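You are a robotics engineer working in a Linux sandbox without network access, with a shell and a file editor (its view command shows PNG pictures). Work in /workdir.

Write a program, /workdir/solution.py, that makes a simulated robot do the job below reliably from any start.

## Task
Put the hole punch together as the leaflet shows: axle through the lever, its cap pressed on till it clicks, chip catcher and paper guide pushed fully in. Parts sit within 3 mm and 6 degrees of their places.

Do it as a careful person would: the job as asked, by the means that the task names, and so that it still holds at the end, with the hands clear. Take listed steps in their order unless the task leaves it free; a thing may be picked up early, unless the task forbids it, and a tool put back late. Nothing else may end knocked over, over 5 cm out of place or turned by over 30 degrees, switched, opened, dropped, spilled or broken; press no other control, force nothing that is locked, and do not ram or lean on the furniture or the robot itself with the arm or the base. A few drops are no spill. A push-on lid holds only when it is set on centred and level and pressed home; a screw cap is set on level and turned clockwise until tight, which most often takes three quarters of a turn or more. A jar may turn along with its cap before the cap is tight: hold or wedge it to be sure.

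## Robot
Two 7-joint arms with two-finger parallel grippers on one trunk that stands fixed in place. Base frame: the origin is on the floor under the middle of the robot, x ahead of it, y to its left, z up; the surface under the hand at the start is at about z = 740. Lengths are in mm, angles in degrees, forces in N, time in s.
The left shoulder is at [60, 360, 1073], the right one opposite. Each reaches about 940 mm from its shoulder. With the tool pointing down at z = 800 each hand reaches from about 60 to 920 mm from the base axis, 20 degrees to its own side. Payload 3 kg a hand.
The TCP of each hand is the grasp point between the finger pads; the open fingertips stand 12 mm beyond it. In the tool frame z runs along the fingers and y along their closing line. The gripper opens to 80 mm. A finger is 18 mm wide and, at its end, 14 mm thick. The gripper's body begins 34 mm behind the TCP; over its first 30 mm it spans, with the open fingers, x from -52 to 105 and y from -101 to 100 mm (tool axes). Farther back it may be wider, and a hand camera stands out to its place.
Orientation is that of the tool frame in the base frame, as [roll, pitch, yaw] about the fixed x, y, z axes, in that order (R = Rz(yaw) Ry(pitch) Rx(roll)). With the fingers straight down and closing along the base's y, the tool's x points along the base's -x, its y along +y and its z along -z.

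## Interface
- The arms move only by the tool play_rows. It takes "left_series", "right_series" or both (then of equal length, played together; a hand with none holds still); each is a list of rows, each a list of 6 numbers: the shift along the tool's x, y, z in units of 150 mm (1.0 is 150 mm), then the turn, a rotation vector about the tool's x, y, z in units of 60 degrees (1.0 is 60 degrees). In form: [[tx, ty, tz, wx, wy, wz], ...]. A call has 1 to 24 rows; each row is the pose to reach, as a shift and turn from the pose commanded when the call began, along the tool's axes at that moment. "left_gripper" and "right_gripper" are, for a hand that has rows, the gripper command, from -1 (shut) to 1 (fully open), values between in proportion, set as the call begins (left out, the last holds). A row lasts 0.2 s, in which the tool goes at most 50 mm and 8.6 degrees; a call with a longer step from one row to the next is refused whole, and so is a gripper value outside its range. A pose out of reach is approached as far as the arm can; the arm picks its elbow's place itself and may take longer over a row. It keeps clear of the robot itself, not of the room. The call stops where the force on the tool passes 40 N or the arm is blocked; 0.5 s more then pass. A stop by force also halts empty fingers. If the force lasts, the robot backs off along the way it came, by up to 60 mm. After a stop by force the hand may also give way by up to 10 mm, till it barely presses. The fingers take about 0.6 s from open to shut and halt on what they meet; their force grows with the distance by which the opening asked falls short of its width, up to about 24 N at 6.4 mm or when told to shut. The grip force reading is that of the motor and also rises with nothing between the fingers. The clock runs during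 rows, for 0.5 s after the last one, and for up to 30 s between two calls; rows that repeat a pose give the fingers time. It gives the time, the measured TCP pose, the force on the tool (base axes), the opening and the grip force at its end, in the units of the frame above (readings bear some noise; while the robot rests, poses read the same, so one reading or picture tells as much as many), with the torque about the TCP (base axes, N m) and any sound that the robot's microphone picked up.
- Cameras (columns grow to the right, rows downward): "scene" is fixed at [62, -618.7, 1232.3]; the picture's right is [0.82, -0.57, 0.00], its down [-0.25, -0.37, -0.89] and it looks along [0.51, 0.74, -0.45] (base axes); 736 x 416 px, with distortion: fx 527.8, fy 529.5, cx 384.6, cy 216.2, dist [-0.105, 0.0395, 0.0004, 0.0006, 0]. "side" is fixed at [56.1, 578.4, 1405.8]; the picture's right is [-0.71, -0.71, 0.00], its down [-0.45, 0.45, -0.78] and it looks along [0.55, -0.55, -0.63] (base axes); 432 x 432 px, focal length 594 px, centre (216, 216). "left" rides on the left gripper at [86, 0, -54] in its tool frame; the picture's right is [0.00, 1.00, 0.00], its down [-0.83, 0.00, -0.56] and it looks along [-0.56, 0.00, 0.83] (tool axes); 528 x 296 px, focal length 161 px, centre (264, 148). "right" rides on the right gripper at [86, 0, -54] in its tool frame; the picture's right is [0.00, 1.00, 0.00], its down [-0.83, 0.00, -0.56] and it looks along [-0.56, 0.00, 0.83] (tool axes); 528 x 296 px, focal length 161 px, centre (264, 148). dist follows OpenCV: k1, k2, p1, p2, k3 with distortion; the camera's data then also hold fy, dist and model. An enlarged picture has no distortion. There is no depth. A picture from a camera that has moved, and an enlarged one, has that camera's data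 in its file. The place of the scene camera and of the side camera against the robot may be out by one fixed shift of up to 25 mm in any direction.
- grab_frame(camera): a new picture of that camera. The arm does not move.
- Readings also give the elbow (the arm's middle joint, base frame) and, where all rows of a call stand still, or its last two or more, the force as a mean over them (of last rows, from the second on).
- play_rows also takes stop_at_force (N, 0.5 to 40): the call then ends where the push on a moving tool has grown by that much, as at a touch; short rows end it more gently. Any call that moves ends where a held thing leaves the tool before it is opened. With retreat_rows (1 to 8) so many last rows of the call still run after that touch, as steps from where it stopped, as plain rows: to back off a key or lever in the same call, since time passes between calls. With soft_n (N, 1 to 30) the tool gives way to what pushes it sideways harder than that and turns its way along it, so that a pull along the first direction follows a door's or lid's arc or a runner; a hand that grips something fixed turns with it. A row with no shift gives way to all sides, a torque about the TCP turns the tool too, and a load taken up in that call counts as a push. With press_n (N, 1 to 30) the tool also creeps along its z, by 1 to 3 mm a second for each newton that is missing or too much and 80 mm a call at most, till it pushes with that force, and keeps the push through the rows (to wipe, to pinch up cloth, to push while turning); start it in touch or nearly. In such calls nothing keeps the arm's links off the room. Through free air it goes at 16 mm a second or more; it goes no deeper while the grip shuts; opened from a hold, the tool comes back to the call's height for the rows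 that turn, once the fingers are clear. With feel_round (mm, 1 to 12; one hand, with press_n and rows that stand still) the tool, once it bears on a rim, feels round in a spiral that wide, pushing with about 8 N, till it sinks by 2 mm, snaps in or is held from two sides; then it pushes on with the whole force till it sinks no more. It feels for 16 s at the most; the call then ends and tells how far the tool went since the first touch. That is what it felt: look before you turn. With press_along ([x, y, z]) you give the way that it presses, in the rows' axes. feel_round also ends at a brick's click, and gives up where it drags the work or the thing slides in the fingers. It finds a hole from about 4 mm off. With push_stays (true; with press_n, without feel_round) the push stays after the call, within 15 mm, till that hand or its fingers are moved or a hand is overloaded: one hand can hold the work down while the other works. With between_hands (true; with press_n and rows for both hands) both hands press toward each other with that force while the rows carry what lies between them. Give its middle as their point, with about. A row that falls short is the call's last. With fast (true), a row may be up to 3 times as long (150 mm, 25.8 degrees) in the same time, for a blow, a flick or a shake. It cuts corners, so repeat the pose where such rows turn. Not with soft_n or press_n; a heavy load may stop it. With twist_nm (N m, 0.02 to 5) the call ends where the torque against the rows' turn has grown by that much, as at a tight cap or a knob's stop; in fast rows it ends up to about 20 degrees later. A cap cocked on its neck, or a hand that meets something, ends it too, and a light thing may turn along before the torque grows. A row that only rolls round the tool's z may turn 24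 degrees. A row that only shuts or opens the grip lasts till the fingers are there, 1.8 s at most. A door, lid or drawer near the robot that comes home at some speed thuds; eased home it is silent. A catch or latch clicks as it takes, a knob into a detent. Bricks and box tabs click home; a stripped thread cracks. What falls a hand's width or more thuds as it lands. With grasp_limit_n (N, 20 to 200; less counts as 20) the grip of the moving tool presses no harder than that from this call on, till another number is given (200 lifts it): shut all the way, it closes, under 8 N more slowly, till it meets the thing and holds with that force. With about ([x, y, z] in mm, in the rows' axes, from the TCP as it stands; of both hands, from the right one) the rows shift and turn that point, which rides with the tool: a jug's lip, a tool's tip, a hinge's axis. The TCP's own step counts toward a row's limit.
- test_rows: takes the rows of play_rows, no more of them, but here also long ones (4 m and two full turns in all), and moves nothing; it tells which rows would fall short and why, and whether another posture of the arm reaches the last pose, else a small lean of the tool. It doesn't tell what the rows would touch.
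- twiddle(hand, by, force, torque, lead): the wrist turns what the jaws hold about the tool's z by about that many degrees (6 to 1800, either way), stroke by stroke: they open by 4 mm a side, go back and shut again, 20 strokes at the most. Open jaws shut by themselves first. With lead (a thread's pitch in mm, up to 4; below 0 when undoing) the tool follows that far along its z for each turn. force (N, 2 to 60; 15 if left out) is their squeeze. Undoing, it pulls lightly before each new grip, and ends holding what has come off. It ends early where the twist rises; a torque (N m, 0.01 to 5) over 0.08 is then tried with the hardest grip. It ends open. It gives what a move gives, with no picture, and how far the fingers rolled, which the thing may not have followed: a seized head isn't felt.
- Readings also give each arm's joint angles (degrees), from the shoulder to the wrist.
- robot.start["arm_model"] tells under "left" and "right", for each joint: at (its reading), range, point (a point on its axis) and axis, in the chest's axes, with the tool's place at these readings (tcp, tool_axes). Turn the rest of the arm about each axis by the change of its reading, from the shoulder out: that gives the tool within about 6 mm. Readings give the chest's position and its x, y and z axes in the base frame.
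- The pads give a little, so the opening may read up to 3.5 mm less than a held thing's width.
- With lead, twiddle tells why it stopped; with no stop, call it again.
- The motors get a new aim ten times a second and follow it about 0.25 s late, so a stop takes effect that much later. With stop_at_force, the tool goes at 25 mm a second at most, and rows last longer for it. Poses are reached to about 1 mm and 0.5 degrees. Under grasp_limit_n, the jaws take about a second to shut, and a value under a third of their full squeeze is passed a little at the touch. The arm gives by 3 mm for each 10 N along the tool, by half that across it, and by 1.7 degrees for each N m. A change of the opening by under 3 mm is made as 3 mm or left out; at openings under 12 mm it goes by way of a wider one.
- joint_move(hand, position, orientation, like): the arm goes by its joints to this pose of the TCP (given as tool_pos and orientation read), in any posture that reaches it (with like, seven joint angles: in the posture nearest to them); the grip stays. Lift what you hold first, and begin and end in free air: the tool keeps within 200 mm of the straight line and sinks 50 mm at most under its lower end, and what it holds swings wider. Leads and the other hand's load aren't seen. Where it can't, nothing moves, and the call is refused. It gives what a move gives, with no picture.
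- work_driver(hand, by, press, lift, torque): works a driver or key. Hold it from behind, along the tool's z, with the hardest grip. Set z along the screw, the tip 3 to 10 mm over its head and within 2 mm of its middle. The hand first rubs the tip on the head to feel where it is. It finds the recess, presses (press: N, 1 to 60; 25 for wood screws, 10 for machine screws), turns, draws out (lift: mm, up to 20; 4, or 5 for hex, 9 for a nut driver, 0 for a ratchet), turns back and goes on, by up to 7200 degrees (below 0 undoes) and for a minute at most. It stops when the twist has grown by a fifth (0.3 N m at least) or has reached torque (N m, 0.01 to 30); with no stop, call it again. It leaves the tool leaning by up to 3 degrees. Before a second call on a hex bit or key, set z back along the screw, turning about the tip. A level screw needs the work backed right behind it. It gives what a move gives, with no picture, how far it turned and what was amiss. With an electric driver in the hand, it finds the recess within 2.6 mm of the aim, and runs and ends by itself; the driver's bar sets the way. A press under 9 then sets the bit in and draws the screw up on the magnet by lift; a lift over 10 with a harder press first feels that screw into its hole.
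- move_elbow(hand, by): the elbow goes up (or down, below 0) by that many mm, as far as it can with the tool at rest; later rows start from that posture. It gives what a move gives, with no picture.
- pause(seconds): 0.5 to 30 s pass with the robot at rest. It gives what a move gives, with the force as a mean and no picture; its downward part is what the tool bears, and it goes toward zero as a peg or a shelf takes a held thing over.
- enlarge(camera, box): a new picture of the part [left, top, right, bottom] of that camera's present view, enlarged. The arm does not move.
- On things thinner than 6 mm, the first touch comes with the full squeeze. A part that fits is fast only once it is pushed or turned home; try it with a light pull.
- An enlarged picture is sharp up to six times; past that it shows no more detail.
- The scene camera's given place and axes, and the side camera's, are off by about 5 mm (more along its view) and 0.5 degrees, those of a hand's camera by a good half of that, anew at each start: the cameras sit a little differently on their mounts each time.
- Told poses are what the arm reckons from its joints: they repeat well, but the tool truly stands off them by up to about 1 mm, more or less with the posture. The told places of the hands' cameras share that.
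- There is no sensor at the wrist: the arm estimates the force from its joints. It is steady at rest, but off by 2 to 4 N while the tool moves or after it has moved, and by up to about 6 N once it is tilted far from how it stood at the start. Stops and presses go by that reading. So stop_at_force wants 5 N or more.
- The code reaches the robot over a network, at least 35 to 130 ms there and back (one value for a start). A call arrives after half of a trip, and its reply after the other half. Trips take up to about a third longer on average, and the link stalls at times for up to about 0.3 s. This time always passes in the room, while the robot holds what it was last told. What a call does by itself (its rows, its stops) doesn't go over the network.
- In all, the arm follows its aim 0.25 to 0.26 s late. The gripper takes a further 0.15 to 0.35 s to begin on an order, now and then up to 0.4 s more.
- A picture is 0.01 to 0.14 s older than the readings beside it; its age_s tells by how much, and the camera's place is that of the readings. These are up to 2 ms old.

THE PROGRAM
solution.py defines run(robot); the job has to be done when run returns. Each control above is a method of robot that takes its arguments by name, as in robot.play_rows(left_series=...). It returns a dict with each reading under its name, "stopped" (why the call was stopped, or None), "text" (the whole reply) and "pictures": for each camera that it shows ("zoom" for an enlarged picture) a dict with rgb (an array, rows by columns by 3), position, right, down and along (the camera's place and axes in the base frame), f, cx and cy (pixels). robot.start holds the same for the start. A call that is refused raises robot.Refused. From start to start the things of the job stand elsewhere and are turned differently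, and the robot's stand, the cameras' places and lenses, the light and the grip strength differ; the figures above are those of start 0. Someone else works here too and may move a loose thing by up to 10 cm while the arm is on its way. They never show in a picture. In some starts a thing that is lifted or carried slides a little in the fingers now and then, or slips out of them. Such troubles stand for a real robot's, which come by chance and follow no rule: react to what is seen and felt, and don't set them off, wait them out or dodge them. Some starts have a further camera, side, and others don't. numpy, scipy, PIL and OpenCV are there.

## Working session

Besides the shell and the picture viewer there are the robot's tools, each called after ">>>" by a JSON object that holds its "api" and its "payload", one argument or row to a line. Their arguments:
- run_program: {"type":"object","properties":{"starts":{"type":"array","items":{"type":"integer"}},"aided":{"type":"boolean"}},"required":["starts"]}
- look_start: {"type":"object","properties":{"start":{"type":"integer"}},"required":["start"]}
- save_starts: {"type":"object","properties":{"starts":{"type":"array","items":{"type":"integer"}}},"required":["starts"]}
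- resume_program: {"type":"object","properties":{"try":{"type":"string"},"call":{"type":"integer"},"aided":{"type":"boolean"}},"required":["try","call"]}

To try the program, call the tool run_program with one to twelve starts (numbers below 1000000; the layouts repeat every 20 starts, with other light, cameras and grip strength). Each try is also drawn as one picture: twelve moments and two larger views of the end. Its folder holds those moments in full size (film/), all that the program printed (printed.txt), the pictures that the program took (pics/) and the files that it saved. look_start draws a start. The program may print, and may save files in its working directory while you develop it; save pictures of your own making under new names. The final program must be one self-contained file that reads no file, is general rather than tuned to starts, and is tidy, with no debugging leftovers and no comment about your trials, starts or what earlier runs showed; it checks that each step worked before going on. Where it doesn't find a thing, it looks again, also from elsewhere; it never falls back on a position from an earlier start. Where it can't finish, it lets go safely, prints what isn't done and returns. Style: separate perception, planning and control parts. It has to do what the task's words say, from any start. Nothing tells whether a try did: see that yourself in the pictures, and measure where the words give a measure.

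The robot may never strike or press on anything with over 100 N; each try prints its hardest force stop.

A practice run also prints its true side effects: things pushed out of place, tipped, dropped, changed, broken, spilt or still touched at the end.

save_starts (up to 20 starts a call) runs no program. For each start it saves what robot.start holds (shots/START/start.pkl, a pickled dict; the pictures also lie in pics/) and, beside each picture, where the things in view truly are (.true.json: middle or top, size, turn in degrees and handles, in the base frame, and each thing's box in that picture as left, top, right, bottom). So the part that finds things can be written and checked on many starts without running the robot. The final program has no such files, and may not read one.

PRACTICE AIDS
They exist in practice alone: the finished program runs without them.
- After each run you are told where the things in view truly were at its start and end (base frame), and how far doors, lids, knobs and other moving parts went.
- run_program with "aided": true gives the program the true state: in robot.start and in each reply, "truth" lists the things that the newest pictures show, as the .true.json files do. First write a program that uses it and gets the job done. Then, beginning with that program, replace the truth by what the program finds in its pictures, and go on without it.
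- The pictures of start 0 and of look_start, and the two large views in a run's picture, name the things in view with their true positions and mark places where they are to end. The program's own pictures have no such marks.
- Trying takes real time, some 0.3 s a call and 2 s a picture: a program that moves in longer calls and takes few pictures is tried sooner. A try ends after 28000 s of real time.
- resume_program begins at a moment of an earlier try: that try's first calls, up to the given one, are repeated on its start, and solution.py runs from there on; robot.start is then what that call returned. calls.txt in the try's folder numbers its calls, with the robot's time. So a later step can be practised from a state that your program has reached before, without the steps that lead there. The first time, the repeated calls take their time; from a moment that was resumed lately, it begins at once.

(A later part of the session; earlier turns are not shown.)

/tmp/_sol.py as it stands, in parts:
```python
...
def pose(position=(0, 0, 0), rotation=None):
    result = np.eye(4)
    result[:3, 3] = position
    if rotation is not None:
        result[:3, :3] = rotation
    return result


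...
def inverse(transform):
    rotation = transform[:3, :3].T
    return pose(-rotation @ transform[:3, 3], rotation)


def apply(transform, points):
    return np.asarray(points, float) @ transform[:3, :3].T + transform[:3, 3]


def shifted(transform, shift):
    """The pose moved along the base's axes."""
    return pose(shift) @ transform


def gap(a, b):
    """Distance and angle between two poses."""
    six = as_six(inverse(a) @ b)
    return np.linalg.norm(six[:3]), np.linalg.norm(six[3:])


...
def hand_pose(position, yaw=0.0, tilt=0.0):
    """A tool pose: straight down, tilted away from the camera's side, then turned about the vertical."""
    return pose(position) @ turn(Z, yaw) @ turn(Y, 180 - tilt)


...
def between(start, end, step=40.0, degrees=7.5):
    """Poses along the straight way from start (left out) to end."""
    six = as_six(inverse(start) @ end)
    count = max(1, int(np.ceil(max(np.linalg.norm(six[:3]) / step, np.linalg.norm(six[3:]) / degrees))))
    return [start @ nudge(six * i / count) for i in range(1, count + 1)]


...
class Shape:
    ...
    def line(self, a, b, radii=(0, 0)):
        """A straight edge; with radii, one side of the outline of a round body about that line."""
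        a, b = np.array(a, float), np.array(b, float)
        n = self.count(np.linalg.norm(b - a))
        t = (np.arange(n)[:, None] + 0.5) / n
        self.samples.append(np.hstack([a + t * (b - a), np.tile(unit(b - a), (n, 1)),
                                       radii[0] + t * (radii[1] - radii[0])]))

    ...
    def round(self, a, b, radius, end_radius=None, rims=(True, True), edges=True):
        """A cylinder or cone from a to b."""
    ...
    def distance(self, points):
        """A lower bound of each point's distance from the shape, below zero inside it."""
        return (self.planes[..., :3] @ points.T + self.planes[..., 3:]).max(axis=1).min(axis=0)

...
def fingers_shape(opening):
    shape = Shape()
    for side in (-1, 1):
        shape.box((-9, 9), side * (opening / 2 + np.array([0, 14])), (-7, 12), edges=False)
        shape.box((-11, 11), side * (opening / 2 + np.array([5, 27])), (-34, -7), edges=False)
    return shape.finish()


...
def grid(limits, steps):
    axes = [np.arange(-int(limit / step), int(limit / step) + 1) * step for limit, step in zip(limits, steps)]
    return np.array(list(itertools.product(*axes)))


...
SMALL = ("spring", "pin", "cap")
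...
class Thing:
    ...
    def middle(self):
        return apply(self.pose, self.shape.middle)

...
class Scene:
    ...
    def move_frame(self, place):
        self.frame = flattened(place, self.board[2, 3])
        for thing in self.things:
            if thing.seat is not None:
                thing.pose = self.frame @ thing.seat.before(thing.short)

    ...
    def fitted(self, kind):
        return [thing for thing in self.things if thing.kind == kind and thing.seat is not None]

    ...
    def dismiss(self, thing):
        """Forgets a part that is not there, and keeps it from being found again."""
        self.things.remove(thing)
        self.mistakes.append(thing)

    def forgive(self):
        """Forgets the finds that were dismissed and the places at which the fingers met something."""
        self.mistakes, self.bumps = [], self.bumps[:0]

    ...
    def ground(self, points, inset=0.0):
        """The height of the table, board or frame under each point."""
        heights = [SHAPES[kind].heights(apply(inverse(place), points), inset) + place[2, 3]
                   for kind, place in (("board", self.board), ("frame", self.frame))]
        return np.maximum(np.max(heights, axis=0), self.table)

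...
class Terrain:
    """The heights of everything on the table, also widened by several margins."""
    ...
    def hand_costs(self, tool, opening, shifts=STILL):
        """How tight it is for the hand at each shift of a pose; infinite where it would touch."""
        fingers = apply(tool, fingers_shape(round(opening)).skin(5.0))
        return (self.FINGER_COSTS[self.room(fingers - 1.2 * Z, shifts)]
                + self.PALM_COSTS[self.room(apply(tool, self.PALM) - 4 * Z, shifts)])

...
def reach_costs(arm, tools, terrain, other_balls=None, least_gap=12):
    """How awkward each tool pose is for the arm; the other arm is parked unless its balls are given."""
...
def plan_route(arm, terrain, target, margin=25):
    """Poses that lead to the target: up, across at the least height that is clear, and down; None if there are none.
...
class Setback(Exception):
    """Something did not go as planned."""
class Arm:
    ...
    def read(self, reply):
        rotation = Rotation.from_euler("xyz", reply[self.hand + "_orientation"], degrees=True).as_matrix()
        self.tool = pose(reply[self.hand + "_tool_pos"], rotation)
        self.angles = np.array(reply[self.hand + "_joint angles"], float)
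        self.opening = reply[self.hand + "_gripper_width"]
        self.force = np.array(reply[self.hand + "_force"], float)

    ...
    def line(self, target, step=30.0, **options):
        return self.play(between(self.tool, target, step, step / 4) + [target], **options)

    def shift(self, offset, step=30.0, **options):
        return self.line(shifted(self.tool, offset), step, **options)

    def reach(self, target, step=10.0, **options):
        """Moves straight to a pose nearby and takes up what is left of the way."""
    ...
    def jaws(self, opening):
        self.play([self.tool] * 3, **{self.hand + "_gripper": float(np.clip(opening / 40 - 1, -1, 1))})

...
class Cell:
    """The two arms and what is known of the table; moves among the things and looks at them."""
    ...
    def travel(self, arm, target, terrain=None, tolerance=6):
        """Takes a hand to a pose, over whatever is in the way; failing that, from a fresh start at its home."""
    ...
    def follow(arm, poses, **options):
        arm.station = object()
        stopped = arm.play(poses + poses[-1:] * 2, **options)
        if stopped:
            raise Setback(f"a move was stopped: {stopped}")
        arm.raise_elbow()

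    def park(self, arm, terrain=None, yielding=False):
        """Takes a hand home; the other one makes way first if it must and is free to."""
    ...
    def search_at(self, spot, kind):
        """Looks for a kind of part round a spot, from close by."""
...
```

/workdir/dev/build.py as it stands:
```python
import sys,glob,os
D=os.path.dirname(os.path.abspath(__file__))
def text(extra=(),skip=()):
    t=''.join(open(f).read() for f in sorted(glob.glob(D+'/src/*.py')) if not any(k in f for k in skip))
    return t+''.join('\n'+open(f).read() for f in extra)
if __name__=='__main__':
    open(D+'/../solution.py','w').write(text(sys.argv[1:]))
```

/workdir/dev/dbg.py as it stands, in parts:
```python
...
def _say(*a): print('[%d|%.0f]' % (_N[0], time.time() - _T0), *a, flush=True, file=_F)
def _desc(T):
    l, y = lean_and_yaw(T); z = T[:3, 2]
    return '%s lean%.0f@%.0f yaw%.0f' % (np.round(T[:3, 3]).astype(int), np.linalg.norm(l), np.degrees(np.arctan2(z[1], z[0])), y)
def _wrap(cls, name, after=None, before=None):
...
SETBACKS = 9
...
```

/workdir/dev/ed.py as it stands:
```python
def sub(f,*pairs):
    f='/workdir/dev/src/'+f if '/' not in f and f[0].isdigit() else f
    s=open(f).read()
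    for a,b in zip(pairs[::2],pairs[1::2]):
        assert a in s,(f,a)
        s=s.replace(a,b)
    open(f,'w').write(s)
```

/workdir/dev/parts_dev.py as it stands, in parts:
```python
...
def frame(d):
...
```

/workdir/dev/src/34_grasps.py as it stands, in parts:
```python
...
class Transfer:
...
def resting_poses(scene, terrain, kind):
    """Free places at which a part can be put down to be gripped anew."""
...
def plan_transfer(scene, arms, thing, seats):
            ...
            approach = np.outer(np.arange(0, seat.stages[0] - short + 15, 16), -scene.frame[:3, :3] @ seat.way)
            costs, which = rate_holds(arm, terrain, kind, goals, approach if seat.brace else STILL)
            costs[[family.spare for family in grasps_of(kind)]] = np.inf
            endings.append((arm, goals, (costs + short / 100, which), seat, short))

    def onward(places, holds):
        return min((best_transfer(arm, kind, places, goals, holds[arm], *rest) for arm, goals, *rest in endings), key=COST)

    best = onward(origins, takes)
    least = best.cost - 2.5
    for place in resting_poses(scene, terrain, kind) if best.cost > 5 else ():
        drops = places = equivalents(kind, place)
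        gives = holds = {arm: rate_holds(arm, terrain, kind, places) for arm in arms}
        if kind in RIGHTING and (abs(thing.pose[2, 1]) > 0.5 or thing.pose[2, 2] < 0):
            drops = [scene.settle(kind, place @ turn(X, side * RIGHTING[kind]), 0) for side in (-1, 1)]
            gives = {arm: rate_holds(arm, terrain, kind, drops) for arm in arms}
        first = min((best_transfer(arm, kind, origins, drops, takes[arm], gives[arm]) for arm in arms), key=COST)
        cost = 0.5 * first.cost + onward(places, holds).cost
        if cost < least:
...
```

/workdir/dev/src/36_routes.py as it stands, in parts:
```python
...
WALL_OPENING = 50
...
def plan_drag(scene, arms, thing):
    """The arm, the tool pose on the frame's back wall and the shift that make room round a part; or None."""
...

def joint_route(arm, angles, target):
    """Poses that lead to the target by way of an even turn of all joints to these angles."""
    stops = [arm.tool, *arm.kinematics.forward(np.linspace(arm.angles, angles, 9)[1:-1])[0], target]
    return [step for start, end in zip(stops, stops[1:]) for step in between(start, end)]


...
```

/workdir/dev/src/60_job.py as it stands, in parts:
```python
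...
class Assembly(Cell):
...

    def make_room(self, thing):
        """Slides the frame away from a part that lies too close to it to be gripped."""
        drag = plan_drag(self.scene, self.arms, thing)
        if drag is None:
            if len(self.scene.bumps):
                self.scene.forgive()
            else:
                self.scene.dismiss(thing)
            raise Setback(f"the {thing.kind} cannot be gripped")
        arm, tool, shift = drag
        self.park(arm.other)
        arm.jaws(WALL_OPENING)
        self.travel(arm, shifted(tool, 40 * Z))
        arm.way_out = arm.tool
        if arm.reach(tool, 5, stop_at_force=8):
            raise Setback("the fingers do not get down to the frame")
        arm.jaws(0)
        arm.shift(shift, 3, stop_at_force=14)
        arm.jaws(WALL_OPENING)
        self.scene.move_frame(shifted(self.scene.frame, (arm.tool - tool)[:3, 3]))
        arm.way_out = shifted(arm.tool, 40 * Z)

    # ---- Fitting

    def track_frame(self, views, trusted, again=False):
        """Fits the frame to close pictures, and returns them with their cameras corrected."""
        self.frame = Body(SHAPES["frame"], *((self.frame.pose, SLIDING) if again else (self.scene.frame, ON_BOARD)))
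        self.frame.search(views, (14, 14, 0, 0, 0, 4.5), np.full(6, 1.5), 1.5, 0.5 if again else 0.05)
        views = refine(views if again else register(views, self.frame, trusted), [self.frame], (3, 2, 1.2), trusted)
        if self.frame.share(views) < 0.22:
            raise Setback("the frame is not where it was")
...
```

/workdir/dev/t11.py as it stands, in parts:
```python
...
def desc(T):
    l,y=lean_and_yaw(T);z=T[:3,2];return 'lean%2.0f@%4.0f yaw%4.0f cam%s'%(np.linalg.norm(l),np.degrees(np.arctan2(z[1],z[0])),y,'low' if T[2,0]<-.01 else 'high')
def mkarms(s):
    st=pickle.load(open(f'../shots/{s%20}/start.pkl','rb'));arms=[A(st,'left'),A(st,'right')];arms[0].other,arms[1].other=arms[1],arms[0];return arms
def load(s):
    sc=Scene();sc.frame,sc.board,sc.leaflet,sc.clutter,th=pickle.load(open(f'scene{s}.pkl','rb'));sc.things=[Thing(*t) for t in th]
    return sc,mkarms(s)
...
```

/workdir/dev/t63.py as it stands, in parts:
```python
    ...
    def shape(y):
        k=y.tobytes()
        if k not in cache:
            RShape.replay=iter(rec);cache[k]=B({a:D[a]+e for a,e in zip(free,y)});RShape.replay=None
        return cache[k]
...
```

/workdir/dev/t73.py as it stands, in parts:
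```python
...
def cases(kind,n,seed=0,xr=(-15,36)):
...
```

```bash
cd /workdir/dev; export OMP_NUM_THREADS=1 OPENBLAS_NUM_THREADS=1; python3 - <<'E'
from ed import sub
sub('36_routes.py','''def joint_route(''','''def plan_rake(scene, arms, thing):
    """The arm, the tool pose and the shift with which shut fingers draw a part out from between the dies; or None.

    They come down behind the part if there is room for that, and else on its top.
    """
    terrain, skin, axes = Terrain(scene, [thing]), apply(thing.pose, thing.shape.skin(2.0)), scene.frame[:3, :3]
    shifts = grid((0, 12, 10), (1, 3, 1)) @ axes.T
    best, least = None, np.inf
    for tilt, side in itertools.product((0, 10, 20, 30, 40), (1, -1)):
        end = scene.frame @ hand_pose((-14, 0, 35), 90 - 90 * side, side * tilt) @ pose(-12 * Z)
        efforts = [reach_costs(arm, end[None], terrain)[0] for arm in arms]
        tightest, deepest = np.zeros((2, len(shifts)))
        for stroke in range(0, 50, 2) if min(efforts) < least else ():
            tool = shifted(end, stroke * axes[:, 0])
            local = (skin - tool[:3, 3] - shifts[:, None]) @ tool[:3, :3]
            depths = -fingers_shape(0).distance(local.reshape(-1, 3)).reshape(len(shifts), -1).min(axis=1)
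            tightest, deepest = np.maximum(tightest, terrain.hand_costs(tool, 0, shifts)), np.maximum(deepest, depths)
            costs = min(efforts) + tightest + 0.5 * (6 - np.minimum(deepest, 6)) - np.minimum(stroke, 30) / 30
            costs[(depths > 2.5) | (deepest < 1.5) | (stroke < 10)] = np.inf
            if costs.min() < least:
                least = costs.min()
                best = arms[np.argmin(efforts)], shifted(tool, shifts[costs.argmin()]), -stroke * axes[:, 0]
    return best


def joint_route(''')
sub('34_grasps.py','''    best = onward(origins, takes)
    least = best.cost - 2.5
    for place in resting_poses(scene, terrain, kind) if best.cost > 5 else ():''','''    best = onward(origins, takes)
    least, reachable = best.cost - 2.5, any(np.isfinite(costs).any() for costs, _ in takes.values())
    for place in resting_poses(scene, terrain, kind) if best.cost > 5 and reachable else ():''')
E
python3 build.py >/dev/null; cat > t74.py <<'E'
from t73 import *
kind=sys.argv[1];arms=mkarms(4);ok=0
for sc,t in cases(kind,int(sys.argv[2]),1,(3,36)):
    t0=time.time();r=plan_rake(sc,arms,t);F=inverse(sc.frame)
    s=''
    if r:
        tip=apply(F@r[1],12*Z);sk=apply(inverse(r[1])@t.pose,t.shape.skin(2.0))
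        d=[-fingers_shape(0).distance(sk-k*r[2]@r[1][:3,:3]).min() for k in np.linspace(0,1,12)]
        s='tip %s %s stroke %.0f start %.1f max %.1f'%(tip.round(),desc(r[1]),np.linalg.norm(r[2]),d[0],max(d))
    print(kind,apply(F,t.middle)[:2].round(),t.pose[:2,0].round(1),s,'%.0fs'%(time.time()-t0),flush=True)
E
(timeout 500 python3 t74.py pin 16 > /tmp/a0.txt &  timeout 500 python3 t74.py spring 16 > /tmp/a1.txt; wait); cat /tmp/a0.txt /tmp/a1.txt
```

```text
pin [ 4. 15.] [-1.  -0.2] tip [12. -0. 32.] lean 0@  -0 yaw  -0 camhigh stroke 26 start -1.8 max 5.4 1s
pin [12. -1.] [ 1.  -0.1] tip [ 4.  0. 28.] lean20@  -0 yaw 180 camhigh stroke 18 start 1.8 max 1.8 4s
pin [4. 2.] [-1.   0.3] tip [12. -0. 32.] lean 0@  -0 yaw  -0 camhigh stroke 26 start -1.8 max 5.6 1s
pin [5. 8.] [ 0.6 -0.8] tip [26. -3. 37.] lean20@  -0 yaw 180 camhigh stroke 40 start 2.5 max 2.5 4s
pin [20.  1.] [ 0. -1.] tip [18. -3. 34.] lean10@  -0 yaw  -0 camlow stroke 32 start 2.5 max 2.5 4s
pin [ 4. 10.] [ 0.9 -0.5] tip [20. -3. 35.] lean10@  -0 yaw  -0 camlow stroke 34 start 2.4 max 2.4 5s
pin [  3. -14.] [-0.9  0.5] tip [ 0.  3. 32.] lean 0@  -0 yaw  -0 camhigh stroke 14 start 2.3 max 5.9 1s
pin [6. 8.] [-0.7  0.7] tip [10.  6. 33.] lean40@  -0 yaw 180 camhigh stroke 24 start 2.2 max 5.2 4s
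pin [14.  3.] [0.3 0.9] tip [20.  3. 34.] lean10@  -0 yaw  -0 camlow stroke 34 start 2.0 max 2.0 5s
pin [17. 10.] [-1.   0.3] tip [12.  3. 32.] lean10@  -0 yaw  -0 camlow stroke 26 start 2.1 max 5.2 3s
pin [15. -3.] [-0.7  0.7] tip [18.  0. 34.] lean20@  -0 yaw 180 camhigh stroke 32 start 1.4 max 4.6 3s
pin [ 13. -11.] [-0.9 -0.5] tip [12. -3. 31.] lean20@  -0 yaw 180 camhigh stroke 26 start 1.9 max 4.3 3s
pin [13. -6.] [ 0.9 -0.4] tip [20. -3. 34.] lean10@  -0 yaw  -0 camlow stroke 34 start 1.7 max 1.7 4s
pin [15. 16.] [1.  0.2] tip [ 2.  0. 27.] lean30@  -0 yaw 180 camhigh stroke 16 start 2.3 max 2.9 4s
pin [  7. -17.] [-0.9 -0.4] tip [ 4. -6. 29.] lean20@  -0 yaw 180 camhigh stroke 18 start 2.3 max 4.4 4s
pin [8. 1.] [0.6 0.8] tip [20.  0. 35.] lean10@  -0 yaw  -0 camlow stroke 34 start 2.3 max 2.3 5s
spring [ 4. 15.] [-1.  -0.2] tip [22.  3. 29.] lean10@  -0 yaw  -0 camlow stroke 36 start 2.2 max 5.6 2s
spring [ 10. -14.] [-0. -1.] tip [24. -6. 29.] lean10@  -0 yaw  -0 camlow stroke 38 start 1.3 max 6.1 1s
spring [12. -1.] [ 1.  -0.1] tip [16. -3. 33.] lean10@  -0 yaw  -0 camlow stroke 30 start 2.5 max 2.7 3s
spring [4. 2.] [-1.   0.3] tip [24. -6. 29.] lean10@  -0 yaw  -0 camlow stroke 38 start 0.7 max 6.2 1s
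spring [5. 8.] [ 0.6 -0.8] tip [20. -9. 29.] lean10@  -0 yaw  -0 camlow stroke 34 start 1.9 max 5.3 1s
spring [ 23. -14.] [ 0.5 -0.8] tip [18. -6. 32.] lean10@  -0 yaw  -0 camlow stroke 32 start 2.5 max 2.5 3s
spring [20.  1.] [ 0. -1.] tip [18. -3. 32.] lean20@  -0 yaw 180 camhigh stroke 32 start 2.4 max 2.4 3s
spring [10.  8.] [ 0.3 -0.9] tip [26. -3. 29.] lean10@  -0 yaw  -0 camlow stroke 40 start 2.3 max 6.3 2s
spring [ 4. 10.] [ 0.9 -0.5] tip [20. -3. 30.] lean10@  -0 yaw  -0 camlow stroke 34 start 2.4 max 5.1 1s
spring [11. 16.] [0.2 1. ] tip [24.  0. 29.] lean10@  -0 yaw  -0 camlow stroke 38 start 1.8 max 5.9 2s
spring [ 8. -7.] [-0.4  0.9] tip [24.  0. 29.] lean10@  -0 yaw  -0 camlow stroke 38 start 2.2 max 6.1 2s
spring [  3. -14.] [-0.9  0.5] tip [18.  0. 29.] lean10@  -0 yaw  -0 camlow stroke 32 start 1.9 max 5.5 1s
spring [6. 8.] [-0.7  0.7] tip [26. -3. 29.] lean10@  -0 yaw  -0 camlow stroke 40 start 0.7 max 6.2 2s
spring [27.  9.] [-0.9  0.4] tip [18. -6. 29.] lean10@  -0 yaw  -0 camlow stroke 32 start 2.4 max 2.4 3s
spring [14.  3.] [0.3 0.9] tip [28. -9. 32.] lean20@  -0 yaw 180 camhigh stroke 42 start 1.5 max 4.2 2s
spring [  5. -15.] [ 0.1 -1. ] tip [20. -6. 29.] lean10@  -0 yaw  -0 camlow stroke 34 start 1.3 max 6.1 1s
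```

```bash
cd /workdir/dev; export OMP_NUM_THREADS=1 OPENBLAS_NUM_THREADS=1; python3 - <<'E'
import re
s=open('src/36_routes.py').read()
a=s.index('    terrain, skin, axes = Terrain(scene, [thing]), apply(thing.pose, thing.shape.skin(2.0))');b=s.index('def joint_route(')
s=s[:a]+'''    terrain, skin, axes = Terrain(scene, [thing]), apply(thing.pose, thing.shape.skin(2.0)), scene.frame[:3, :3]
    shifts, strokes, options = grid((0, 12, 10), (1, 3, 1)) @ axes.T, np.arange(0, 50, 2), []
    for tilt, side in itertools.product((0, 10, 20, 30, 40), (1, -1)):
        end = scene.frame @ hand_pose((-14, 0, 35), 90 - 90 * side, side * tilt) @ pose(-12 * Z)
        tools = [shifted(end, stroke * axes[:, 0]) for stroke in strokes]
        local = [((skin - tool[:3, 3] - shifts[:, None]) @ end[:3, :3]).reshape(-1, 3) for tool in tools]
        depths = -np.array([fingers_shape(0).distance(points).reshape(len(shifts), -1).min(axis=1) for points in local])
        bite = np.minimum(np.maximum.accumulate(depths)[:-2], 6)
        costs = np.maximum.accumulate([terrain.hand_costs(tool, 0, shifts) for tool in tools])[2:]
        costs += np.where((depths[2:] < 2.8) & (bite > 1.5), 3 - 0.5 * bite - np.minimum(strokes[2:, None], 30) / 30, np.inf)
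        i, j = np.unravel_index(costs.argmin(), costs.shape)
        options += [(costs[i, j] + reach_costs(arm, end[None], terrain)[0], arm, shifted(tools[i + 2], shifts[j]),
                     -strokes[i + 2] * axes[:, 0]) for arm in arms]
    cost, *rake = min(options, key=lambda option: option[0])
    return rake if np.isfinite(cost) else None


'''+s[b:]
open('src/36_routes.py','w').write(s)
from ed import sub
s=open('src/60_job.py').read()
a=s.index('    def make_room(');b=s.index('    # ---- Fitting')
s=s[:a]+'''    def lower_fingers(self, arm, tool, opening, force):
        self.park(arm.other)
        arm.jaws(opening)
        self.travel(arm, shifted(tool, 40 * Z))
        arm.way_out = arm.tool
        if arm.reach(tool, 5, stop_at_force=force) and gap(arm.tool, tool)[0] > 4:
            raise Setback("the fingers do not get down to the frame")

    def drag_frame(self, arm, tool, shift):
        self.lower_fingers(arm, tool, WALL_OPENING, 8)
        arm.jaws(0)
        arm.shift(shift, 3, stop_at_force=14)
        arm.jaws(WALL_OPENING)
        self.scene.move_frame(shifted(self.scene.frame, (arm.tool - tool)[:3, 3]))
        arm.way_out = shifted(arm.tool, 40 * Z)

    def rake(self, thing, arm, tool, shift):
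        self.lower_fingers(arm, tool, 0, 11)
        arm.line(shifted(tool, shift), 3, stop_at_force=12)
        arm.way_out = shifted(arm.tool, 40 * Z)
        self.scene.things.remove(thing)
        self.search_at(apply(self.scene.frame, (-15, 0, 21)), thing.kind)

    def make_room(self, thing):
        """Slides the frame away from a part that cannot be gripped beside it, or draws one that lies on it to its front."""
        scene = self.scene
        if thing.kind in SMALL and scene.ground(thing.middle[None])[0] > scene.board[2, 3] + 10:
            move, plan = functools.partial(self.rake, thing), plan_rake(scene, self.arms, thing)
        else:
            move, plan = self.drag_frame, plan_drag(scene, self.arms, thing)
        if plan:
            move(*plan)
            return
        if len(scene.bumps):
            scene.forgive()
        else:
            scene.dismiss(thing)
        raise Setback(f"the {thing.kind} cannot be gripped")

'''+s[b:]
open('src/60_job.py','w').write(s)
E
python3 build.py >/dev/null; (timeout 500 python3 t74.py pin 16 > /tmp/a0.txt &  timeout 500 python3 t74.py spring 16 > /tmp/a1.txt; wait); cat /tmp/a0.txt /tmp/a1.txt
```

```text
pin [ 4. 15.] [-1.  -0.2] tip [ 0.  0. 32.] lean10@  -0 yaw  -0 camlow stroke 14 start 1.6 max 5.9 5s
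pin [12. -1.] [ 1.  -0.1] tip [ 2.  3. 27.] lean30@  -0 yaw 180 camhigh stroke 16 start 2.7 max 2.7 5s
pin [4. 2.] [-1.   0.3] tip [ 0.  0. 32.] lean10@  -0 yaw  -0 camlow stroke 14 start 2.1 max 6.4 4s
pin [5. 8.] [ 0.6 -0.8] tip [26. -0. 37.] lean20@  -0 yaw 180 camhigh stroke 40 start 2.5 max 2.5 5s
pin [20.  1.] [ 0. -1.] tip [20. -3. 34.] lean10@  -0 yaw  -0 camlow stroke 34 start 2.6 max 2.6 5s
pin [ 4. 10.] [ 0.9 -0.5] tip [16. -3. 34.] lean10@  -0 yaw  -0 camlow stroke 30 start 2.7 max 2.7 5s
pin [  3. -14.] [-0.9  0.5] tip [12. -3. 31.] lean20@  -0 yaw 180 camhigh stroke 26 start 1.2 max 6.3 5s
pin [6. 8.] [-0.7  0.7] tip [10.  6. 33.] lean40@  -0 yaw 180 camhigh stroke 24 start 2.2 max 5.2 5s
pin [14.  3.] [0.3 0.9] tip [20.  3. 34.] lean10@  -0 yaw  -0 camlow stroke 34 start 2.0 max 2.0 5s
pin [17. 10.] [-1.   0.3] tip [12.  3. 32.] lean10@  -0 yaw  -0 camlow stroke 26 start 2.1 max 5.2 5s
pin [15. -3.] [-0.7  0.7] tip [18.  0. 33.] lean30@  -0 yaw 180 camhigh stroke 32 start 2.6 max 5.6 4s
pin [ 13. -11.] [-0.9 -0.5] tip [12. -3. 31.] lean20@  -0 yaw 180 camhigh stroke 26 start 1.9 max 4.3 4s
pin [13. -6.] [ 0.9 -0.4] tip [ 4.  0. 27.] lean30@  -0 yaw 180 camhigh stroke 18 start 2.5 max 2.7 5s
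pin [15. 16.] [1.  0.2] tip [ 4.  0. 27.] lean30@  -0 yaw 180 camhigh stroke 18 start 2.6 max 3.0 5s
pin [  7. -17.] [-0.9 -0.4] tip [ 2. -9. 33.] lean20@  -0 yaw 180 camhigh stroke 16 start 2.7 max 4.4 5s
pin [8. 1.] [0.6 0.8] tip [16.  0. 34.] lean10@  -0 yaw  -0 camlow stroke 30 start 2.6 max 2.6 5s
spring [ 4. 15.] [-1.  -0.2] tip [22.  3. 29.] lean10@  -0 yaw  -0 camlow stroke 36 start 2.2 max 5.6 4s
spring [ 10. -14.] [-0. -1.] tip [24. -6. 29.] lean10@  -0 yaw  -0 camlow stroke 38 start 1.3 max 6.1 3s
spring [12. -1.] [ 1.  -0.1] tip [16. -3. 34.] lean20@  -0 yaw 180 camhigh stroke 30 start 2.5 max 2.7 3s
spring [4. 2.] [-1.   0.3] tip [22. -6. 29.] lean10@  -0 yaw  -0 camlow stroke 36 start 2.7 max 6.3 3s
spring [5. 8.] [ 0.6 -0.8] tip [20. -9. 29.] lean10@  -0 yaw  -0 camlow stroke 34 start 1.9 max 5.3 3s
spring [ 23. -14.] [ 0.5 -0.8] tip [20. -6. 32.] lean10@  -0 yaw  -0 camlow stroke 34 start 2.8 max 2.8 3s
spring [20.  1.] [ 0. -1.] tip [20. -6. 32.] lean10@  -0 yaw  -0 camlow stroke 34 start 2.8 max 2.8 3s
spring [10.  8.] [ 0.3 -0.9] tip [24.  3. 29.] lean10@  -0 yaw  -0 camlow stroke 38 start 2.7 max 6.2 3s
spring [ 4. 10.] [ 0.9 -0.5] tip [20. -3. 29.] lean10@  -0 yaw  -0 camlow stroke 34 start 2.5 max 5.8 3s
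spring [11. 16.] [0.2 1. ] tip [24.  0. 29.] lean10@  -0 yaw  -0 camlow stroke 38 start 1.8 max 5.9 3s
spring [ 8. -7.] [-0.4  0.9] tip [20.  3. 30.] lean10@  -0 yaw  -0 camlow stroke 34 start 2.7 max 5.5 3s
spring [  3. -14.] [-0.9  0.5] tip [20. -3. 30.] lean10@  -0 yaw  -0 camlow stroke 34 start 2.6 max 5.5 3s
spring [6. 8.] [-0.7  0.7] tip [24. -6. 29.] lean10@  -0 yaw  -0 camlow stroke 38 start 2.7 max 6.0 3s
spring [27.  9.] [-0.9  0.4] tip [20. -3. 31.] lean10@  -0 yaw  -0 camlow stroke 34 start 2.7 max 2.7 3s
spring [14.  3.] [0.3 0.9] tip [28.  0. 32.] lean20@  -0 yaw 180 camhigh stroke 42 start 2.8 max 4.4 3s
spring [  5. -15.] [ 0.1 -1. ] tip [18. -3. 29.] lean10@  -0 yaw  -0 camlow stroke 32 start 2.8 max 5.9 3s
```

```bash
cd /workdir/dev; export OMP_NUM_THREADS=1 OPENBLAS_NUM_THREADS=1; cat > drop.py <<'E'
# practice only: lets a part fall on its way to the frame, to rehearse the recovery
_DROPS = {200: ('lever', 1, 0), 201: ('lever', 1, 45), 202: ('spring', 1, (22, 5, 62)), 204: ('pin', 1, (18, 0, 85)), 205: ('spring', 2, (25, -8, 70)), 207: ('pin', 2, (22, 5, 85)),
          208: ('spring', 1, (28, 12, 66)), 209: ('pin', 1, 0), 210: ('spring', 2, 20), 211: ('spring', 1, 8)}
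_D = _DROPS.get(int(os.getcwd().split('start')[-1])) if 'start' in os.getcwd() else ('spring', 1, (22, 5, 62))
if _D:
    STEPS = STEPS[:STEPS.index(_D[0]) + 1]; SETBACKS = 6
    _travel0 = Cell.travel; _DONE = []
    def _travel(c, arm, target, *a, **k):
        if not _DONE and c.carried and c.carried[1].arm is arm and c.carried[1].seat and c.carried[0].kind == _D[0] and len(c.scene.fitted(_D[0])) == _D[1] - 1:
            if isinstance(_D[2], tuple):
                target = shifted(target, apply(c.scene.frame, _D[2]) - apply(target @ arm.load.pose, arm.load.shape.middle))
                while np.isinf(Terrain(c.scene).hand_costs(target, arm.opening + 14)[0]): target = shifted(target, 3 * Z)
            poses = plan_route(arm, Terrain(c.scene), target)
            if poses:
                _DONE.append(1)
                if not isinstance(_D[2], tuple):
                    fine = [p for s, e in zip([arm.tool] + poses, poses) for p in between(s, e, 12, 4)]
                    far = np.array([np.linalg.norm((p - target)[:2, 3]) for p in fine])
                    poses = fine[:np.argmax(far <= _D[2] + 0.5) + 1]
                c.follow(arm, poses)
                _say('DROP', _D, apply(inverse(c.scene.frame) @ arm.tool @ arm.load.pose, arm.load.shape.middle))
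                arm.jaws(arm.opening + 12); arm.shift(25 * Z); arm.jaws(0)
                raise Setback('practice drop')
        return _travel0(c, arm, target, *a, **k)
    Cell.travel = _travel
E
python3 - <<'E'
s=open('dbg.py').read()
if 'plan_rake' not in s:
    s+='''_wrap(None, 'plan_rake', lambda r, b, sc, arms, t: _say('RAKE', apply(inverse(sc.frame), t.middle), t.pose[:3, 0], r and (r[0].hand, apply(inverse(sc.frame) @ r[1], 12 * Z), _desc(r[1]), r[2])))
'''
    open('dbg.py','w').write(s)
E
python3 build.py dbg.py; cat mock.py | head -40; timeout 400 python3 mock.py 22 2>&1 | tail -5 | cut -c1-200; python3 build.py dbg.py drop.py
```

```text
# dry run of control flow with an ideal robot and no perception: python3 mock.py SCENE [failat..]
import sys,os,build,pickle
D='/tmp/mock'+sys.argv[1];os.makedirs(D,exist_ok=True)
S=int(sys.argv[1]);FAIL=list(map(int,sys.argv[2:]))
SC=pickle.load(open(f'scene{S}.pkl','rb'));ST=pickle.load(open(f'../shots/{S%20}/start.pkl','rb'))
src=build.text(['dbg.py']);os.chdir(D);open(D+'/sol.py','w').write(src);exec(compile(src,D+'/sol.py','exec'))
_draw=lambda *a:None;_keep=lambda *a,**k:None
class R:
    class Refused(Exception): pass
    def __init__(s):
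        s.start=ST;s.st=dict(ST);s.k={h:Kinematics(ST,h) for h in('left','right')};s.n=0
    def T(s,h): return pose(s.st[h+'_tool_pos'],Rotation.from_euler('xyz',s.st[h+'_orientation'],degrees=True).as_matrix())
    def set(s,h,T):
        a,ok=s.k[h].solve(T[None],np.array(s.st[h+'_joint angles']),12)
        s.st[h+'_joint angles']=a[0];s.st[h+'_tool_pos']=T[:3,3];s.st[h+'_orientation']=Rotation.from_matrix(T[:3,:3]).as_euler('xyz',degrees=True)
    def play_rows(s,**k):
        s.n+=1
        for h in('left','right'):
            if h+'_series' in k:
                T=s.T(h);rows=np.array(k[h+'_series'])*np.repeat([150,60],3);P=[T]+[T@nudge(r) for r in rows]
                for a,b in zip(P,P[1:]):
                    d,g=gap(a,b)
                    if d>50 or g>8.6: raise s.Refused('step %.1f %.1f'%(d,g))
                for p in P[1::3]+P[-1:]: s.set(h,p)
                if h+'_gripper' in k: s.st[h+'_gripper_width']=(k[h+'_gripper']+1)*40 or W[0]
        return dict(s.st,stopped='mock' if s.n in FAIL else None,text='')
    def move_elbow(s,**k): return dict(s.st,stopped=None,text='')
    def joint_move(s,hand,like,**k): s.st[hand+'_joint angles']=like;return dict(s.st,stopped=None,text='')
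    def enlarge(s,camera,box):
        z=528/(box[2]-box[0]);return dict(pictures=dict(zoom=dict(rgb=np.random.randint(90,110,(296,528,3)),f=161*z,cx=(264-box[0])*z,cy=(148-box[1])*z)))
W=[0]
def survey(c):
    sc=c.scene
    if sc.board is None:
        sc.frame,sc.board,sc.leaflet,sc.clutter,th=SC;sc.things=[Thing(*t) for t in th];sc.first_frame=sc.frame
        for a in c.arms: c.follow(a,between(a.tool,hand_pose(sc.board[:3,3]+(-20,a.side*170,380),0,-21)))
Cell.survey=survey
def recognise(scene,thing,views): thing.share=.5;_LAST.update(raw=views);return thing
Body.search=lambda b,*a:[(b.pose,1)]
Body.choose=lambda b,v,p,bl,w:setattr(b,'pose',p[np.argmax(w)])
[389|71]   touch right [ 646 -104  770] lean40@90 yaw-90 [0. 0. 0.] q[ -4  45  24 108  50  29  58] d[ 9 -8  4] gap 126
[407|77] plan guide left 2.3 [445 336 771] lean1@74 yaw-28 -> [587 142 775] lean0@-90 yaw-90 g[137.4   0.   23. ] short 0
[433|78]   touch right [586 -41 766] lean40@90 yaw-90 [0. 0. 0.] q[ -1  44  30 115  58  20  55] d[10 -9  5] gap 164
[435|79]   fed True [-43.4  44.6   4.4]
```

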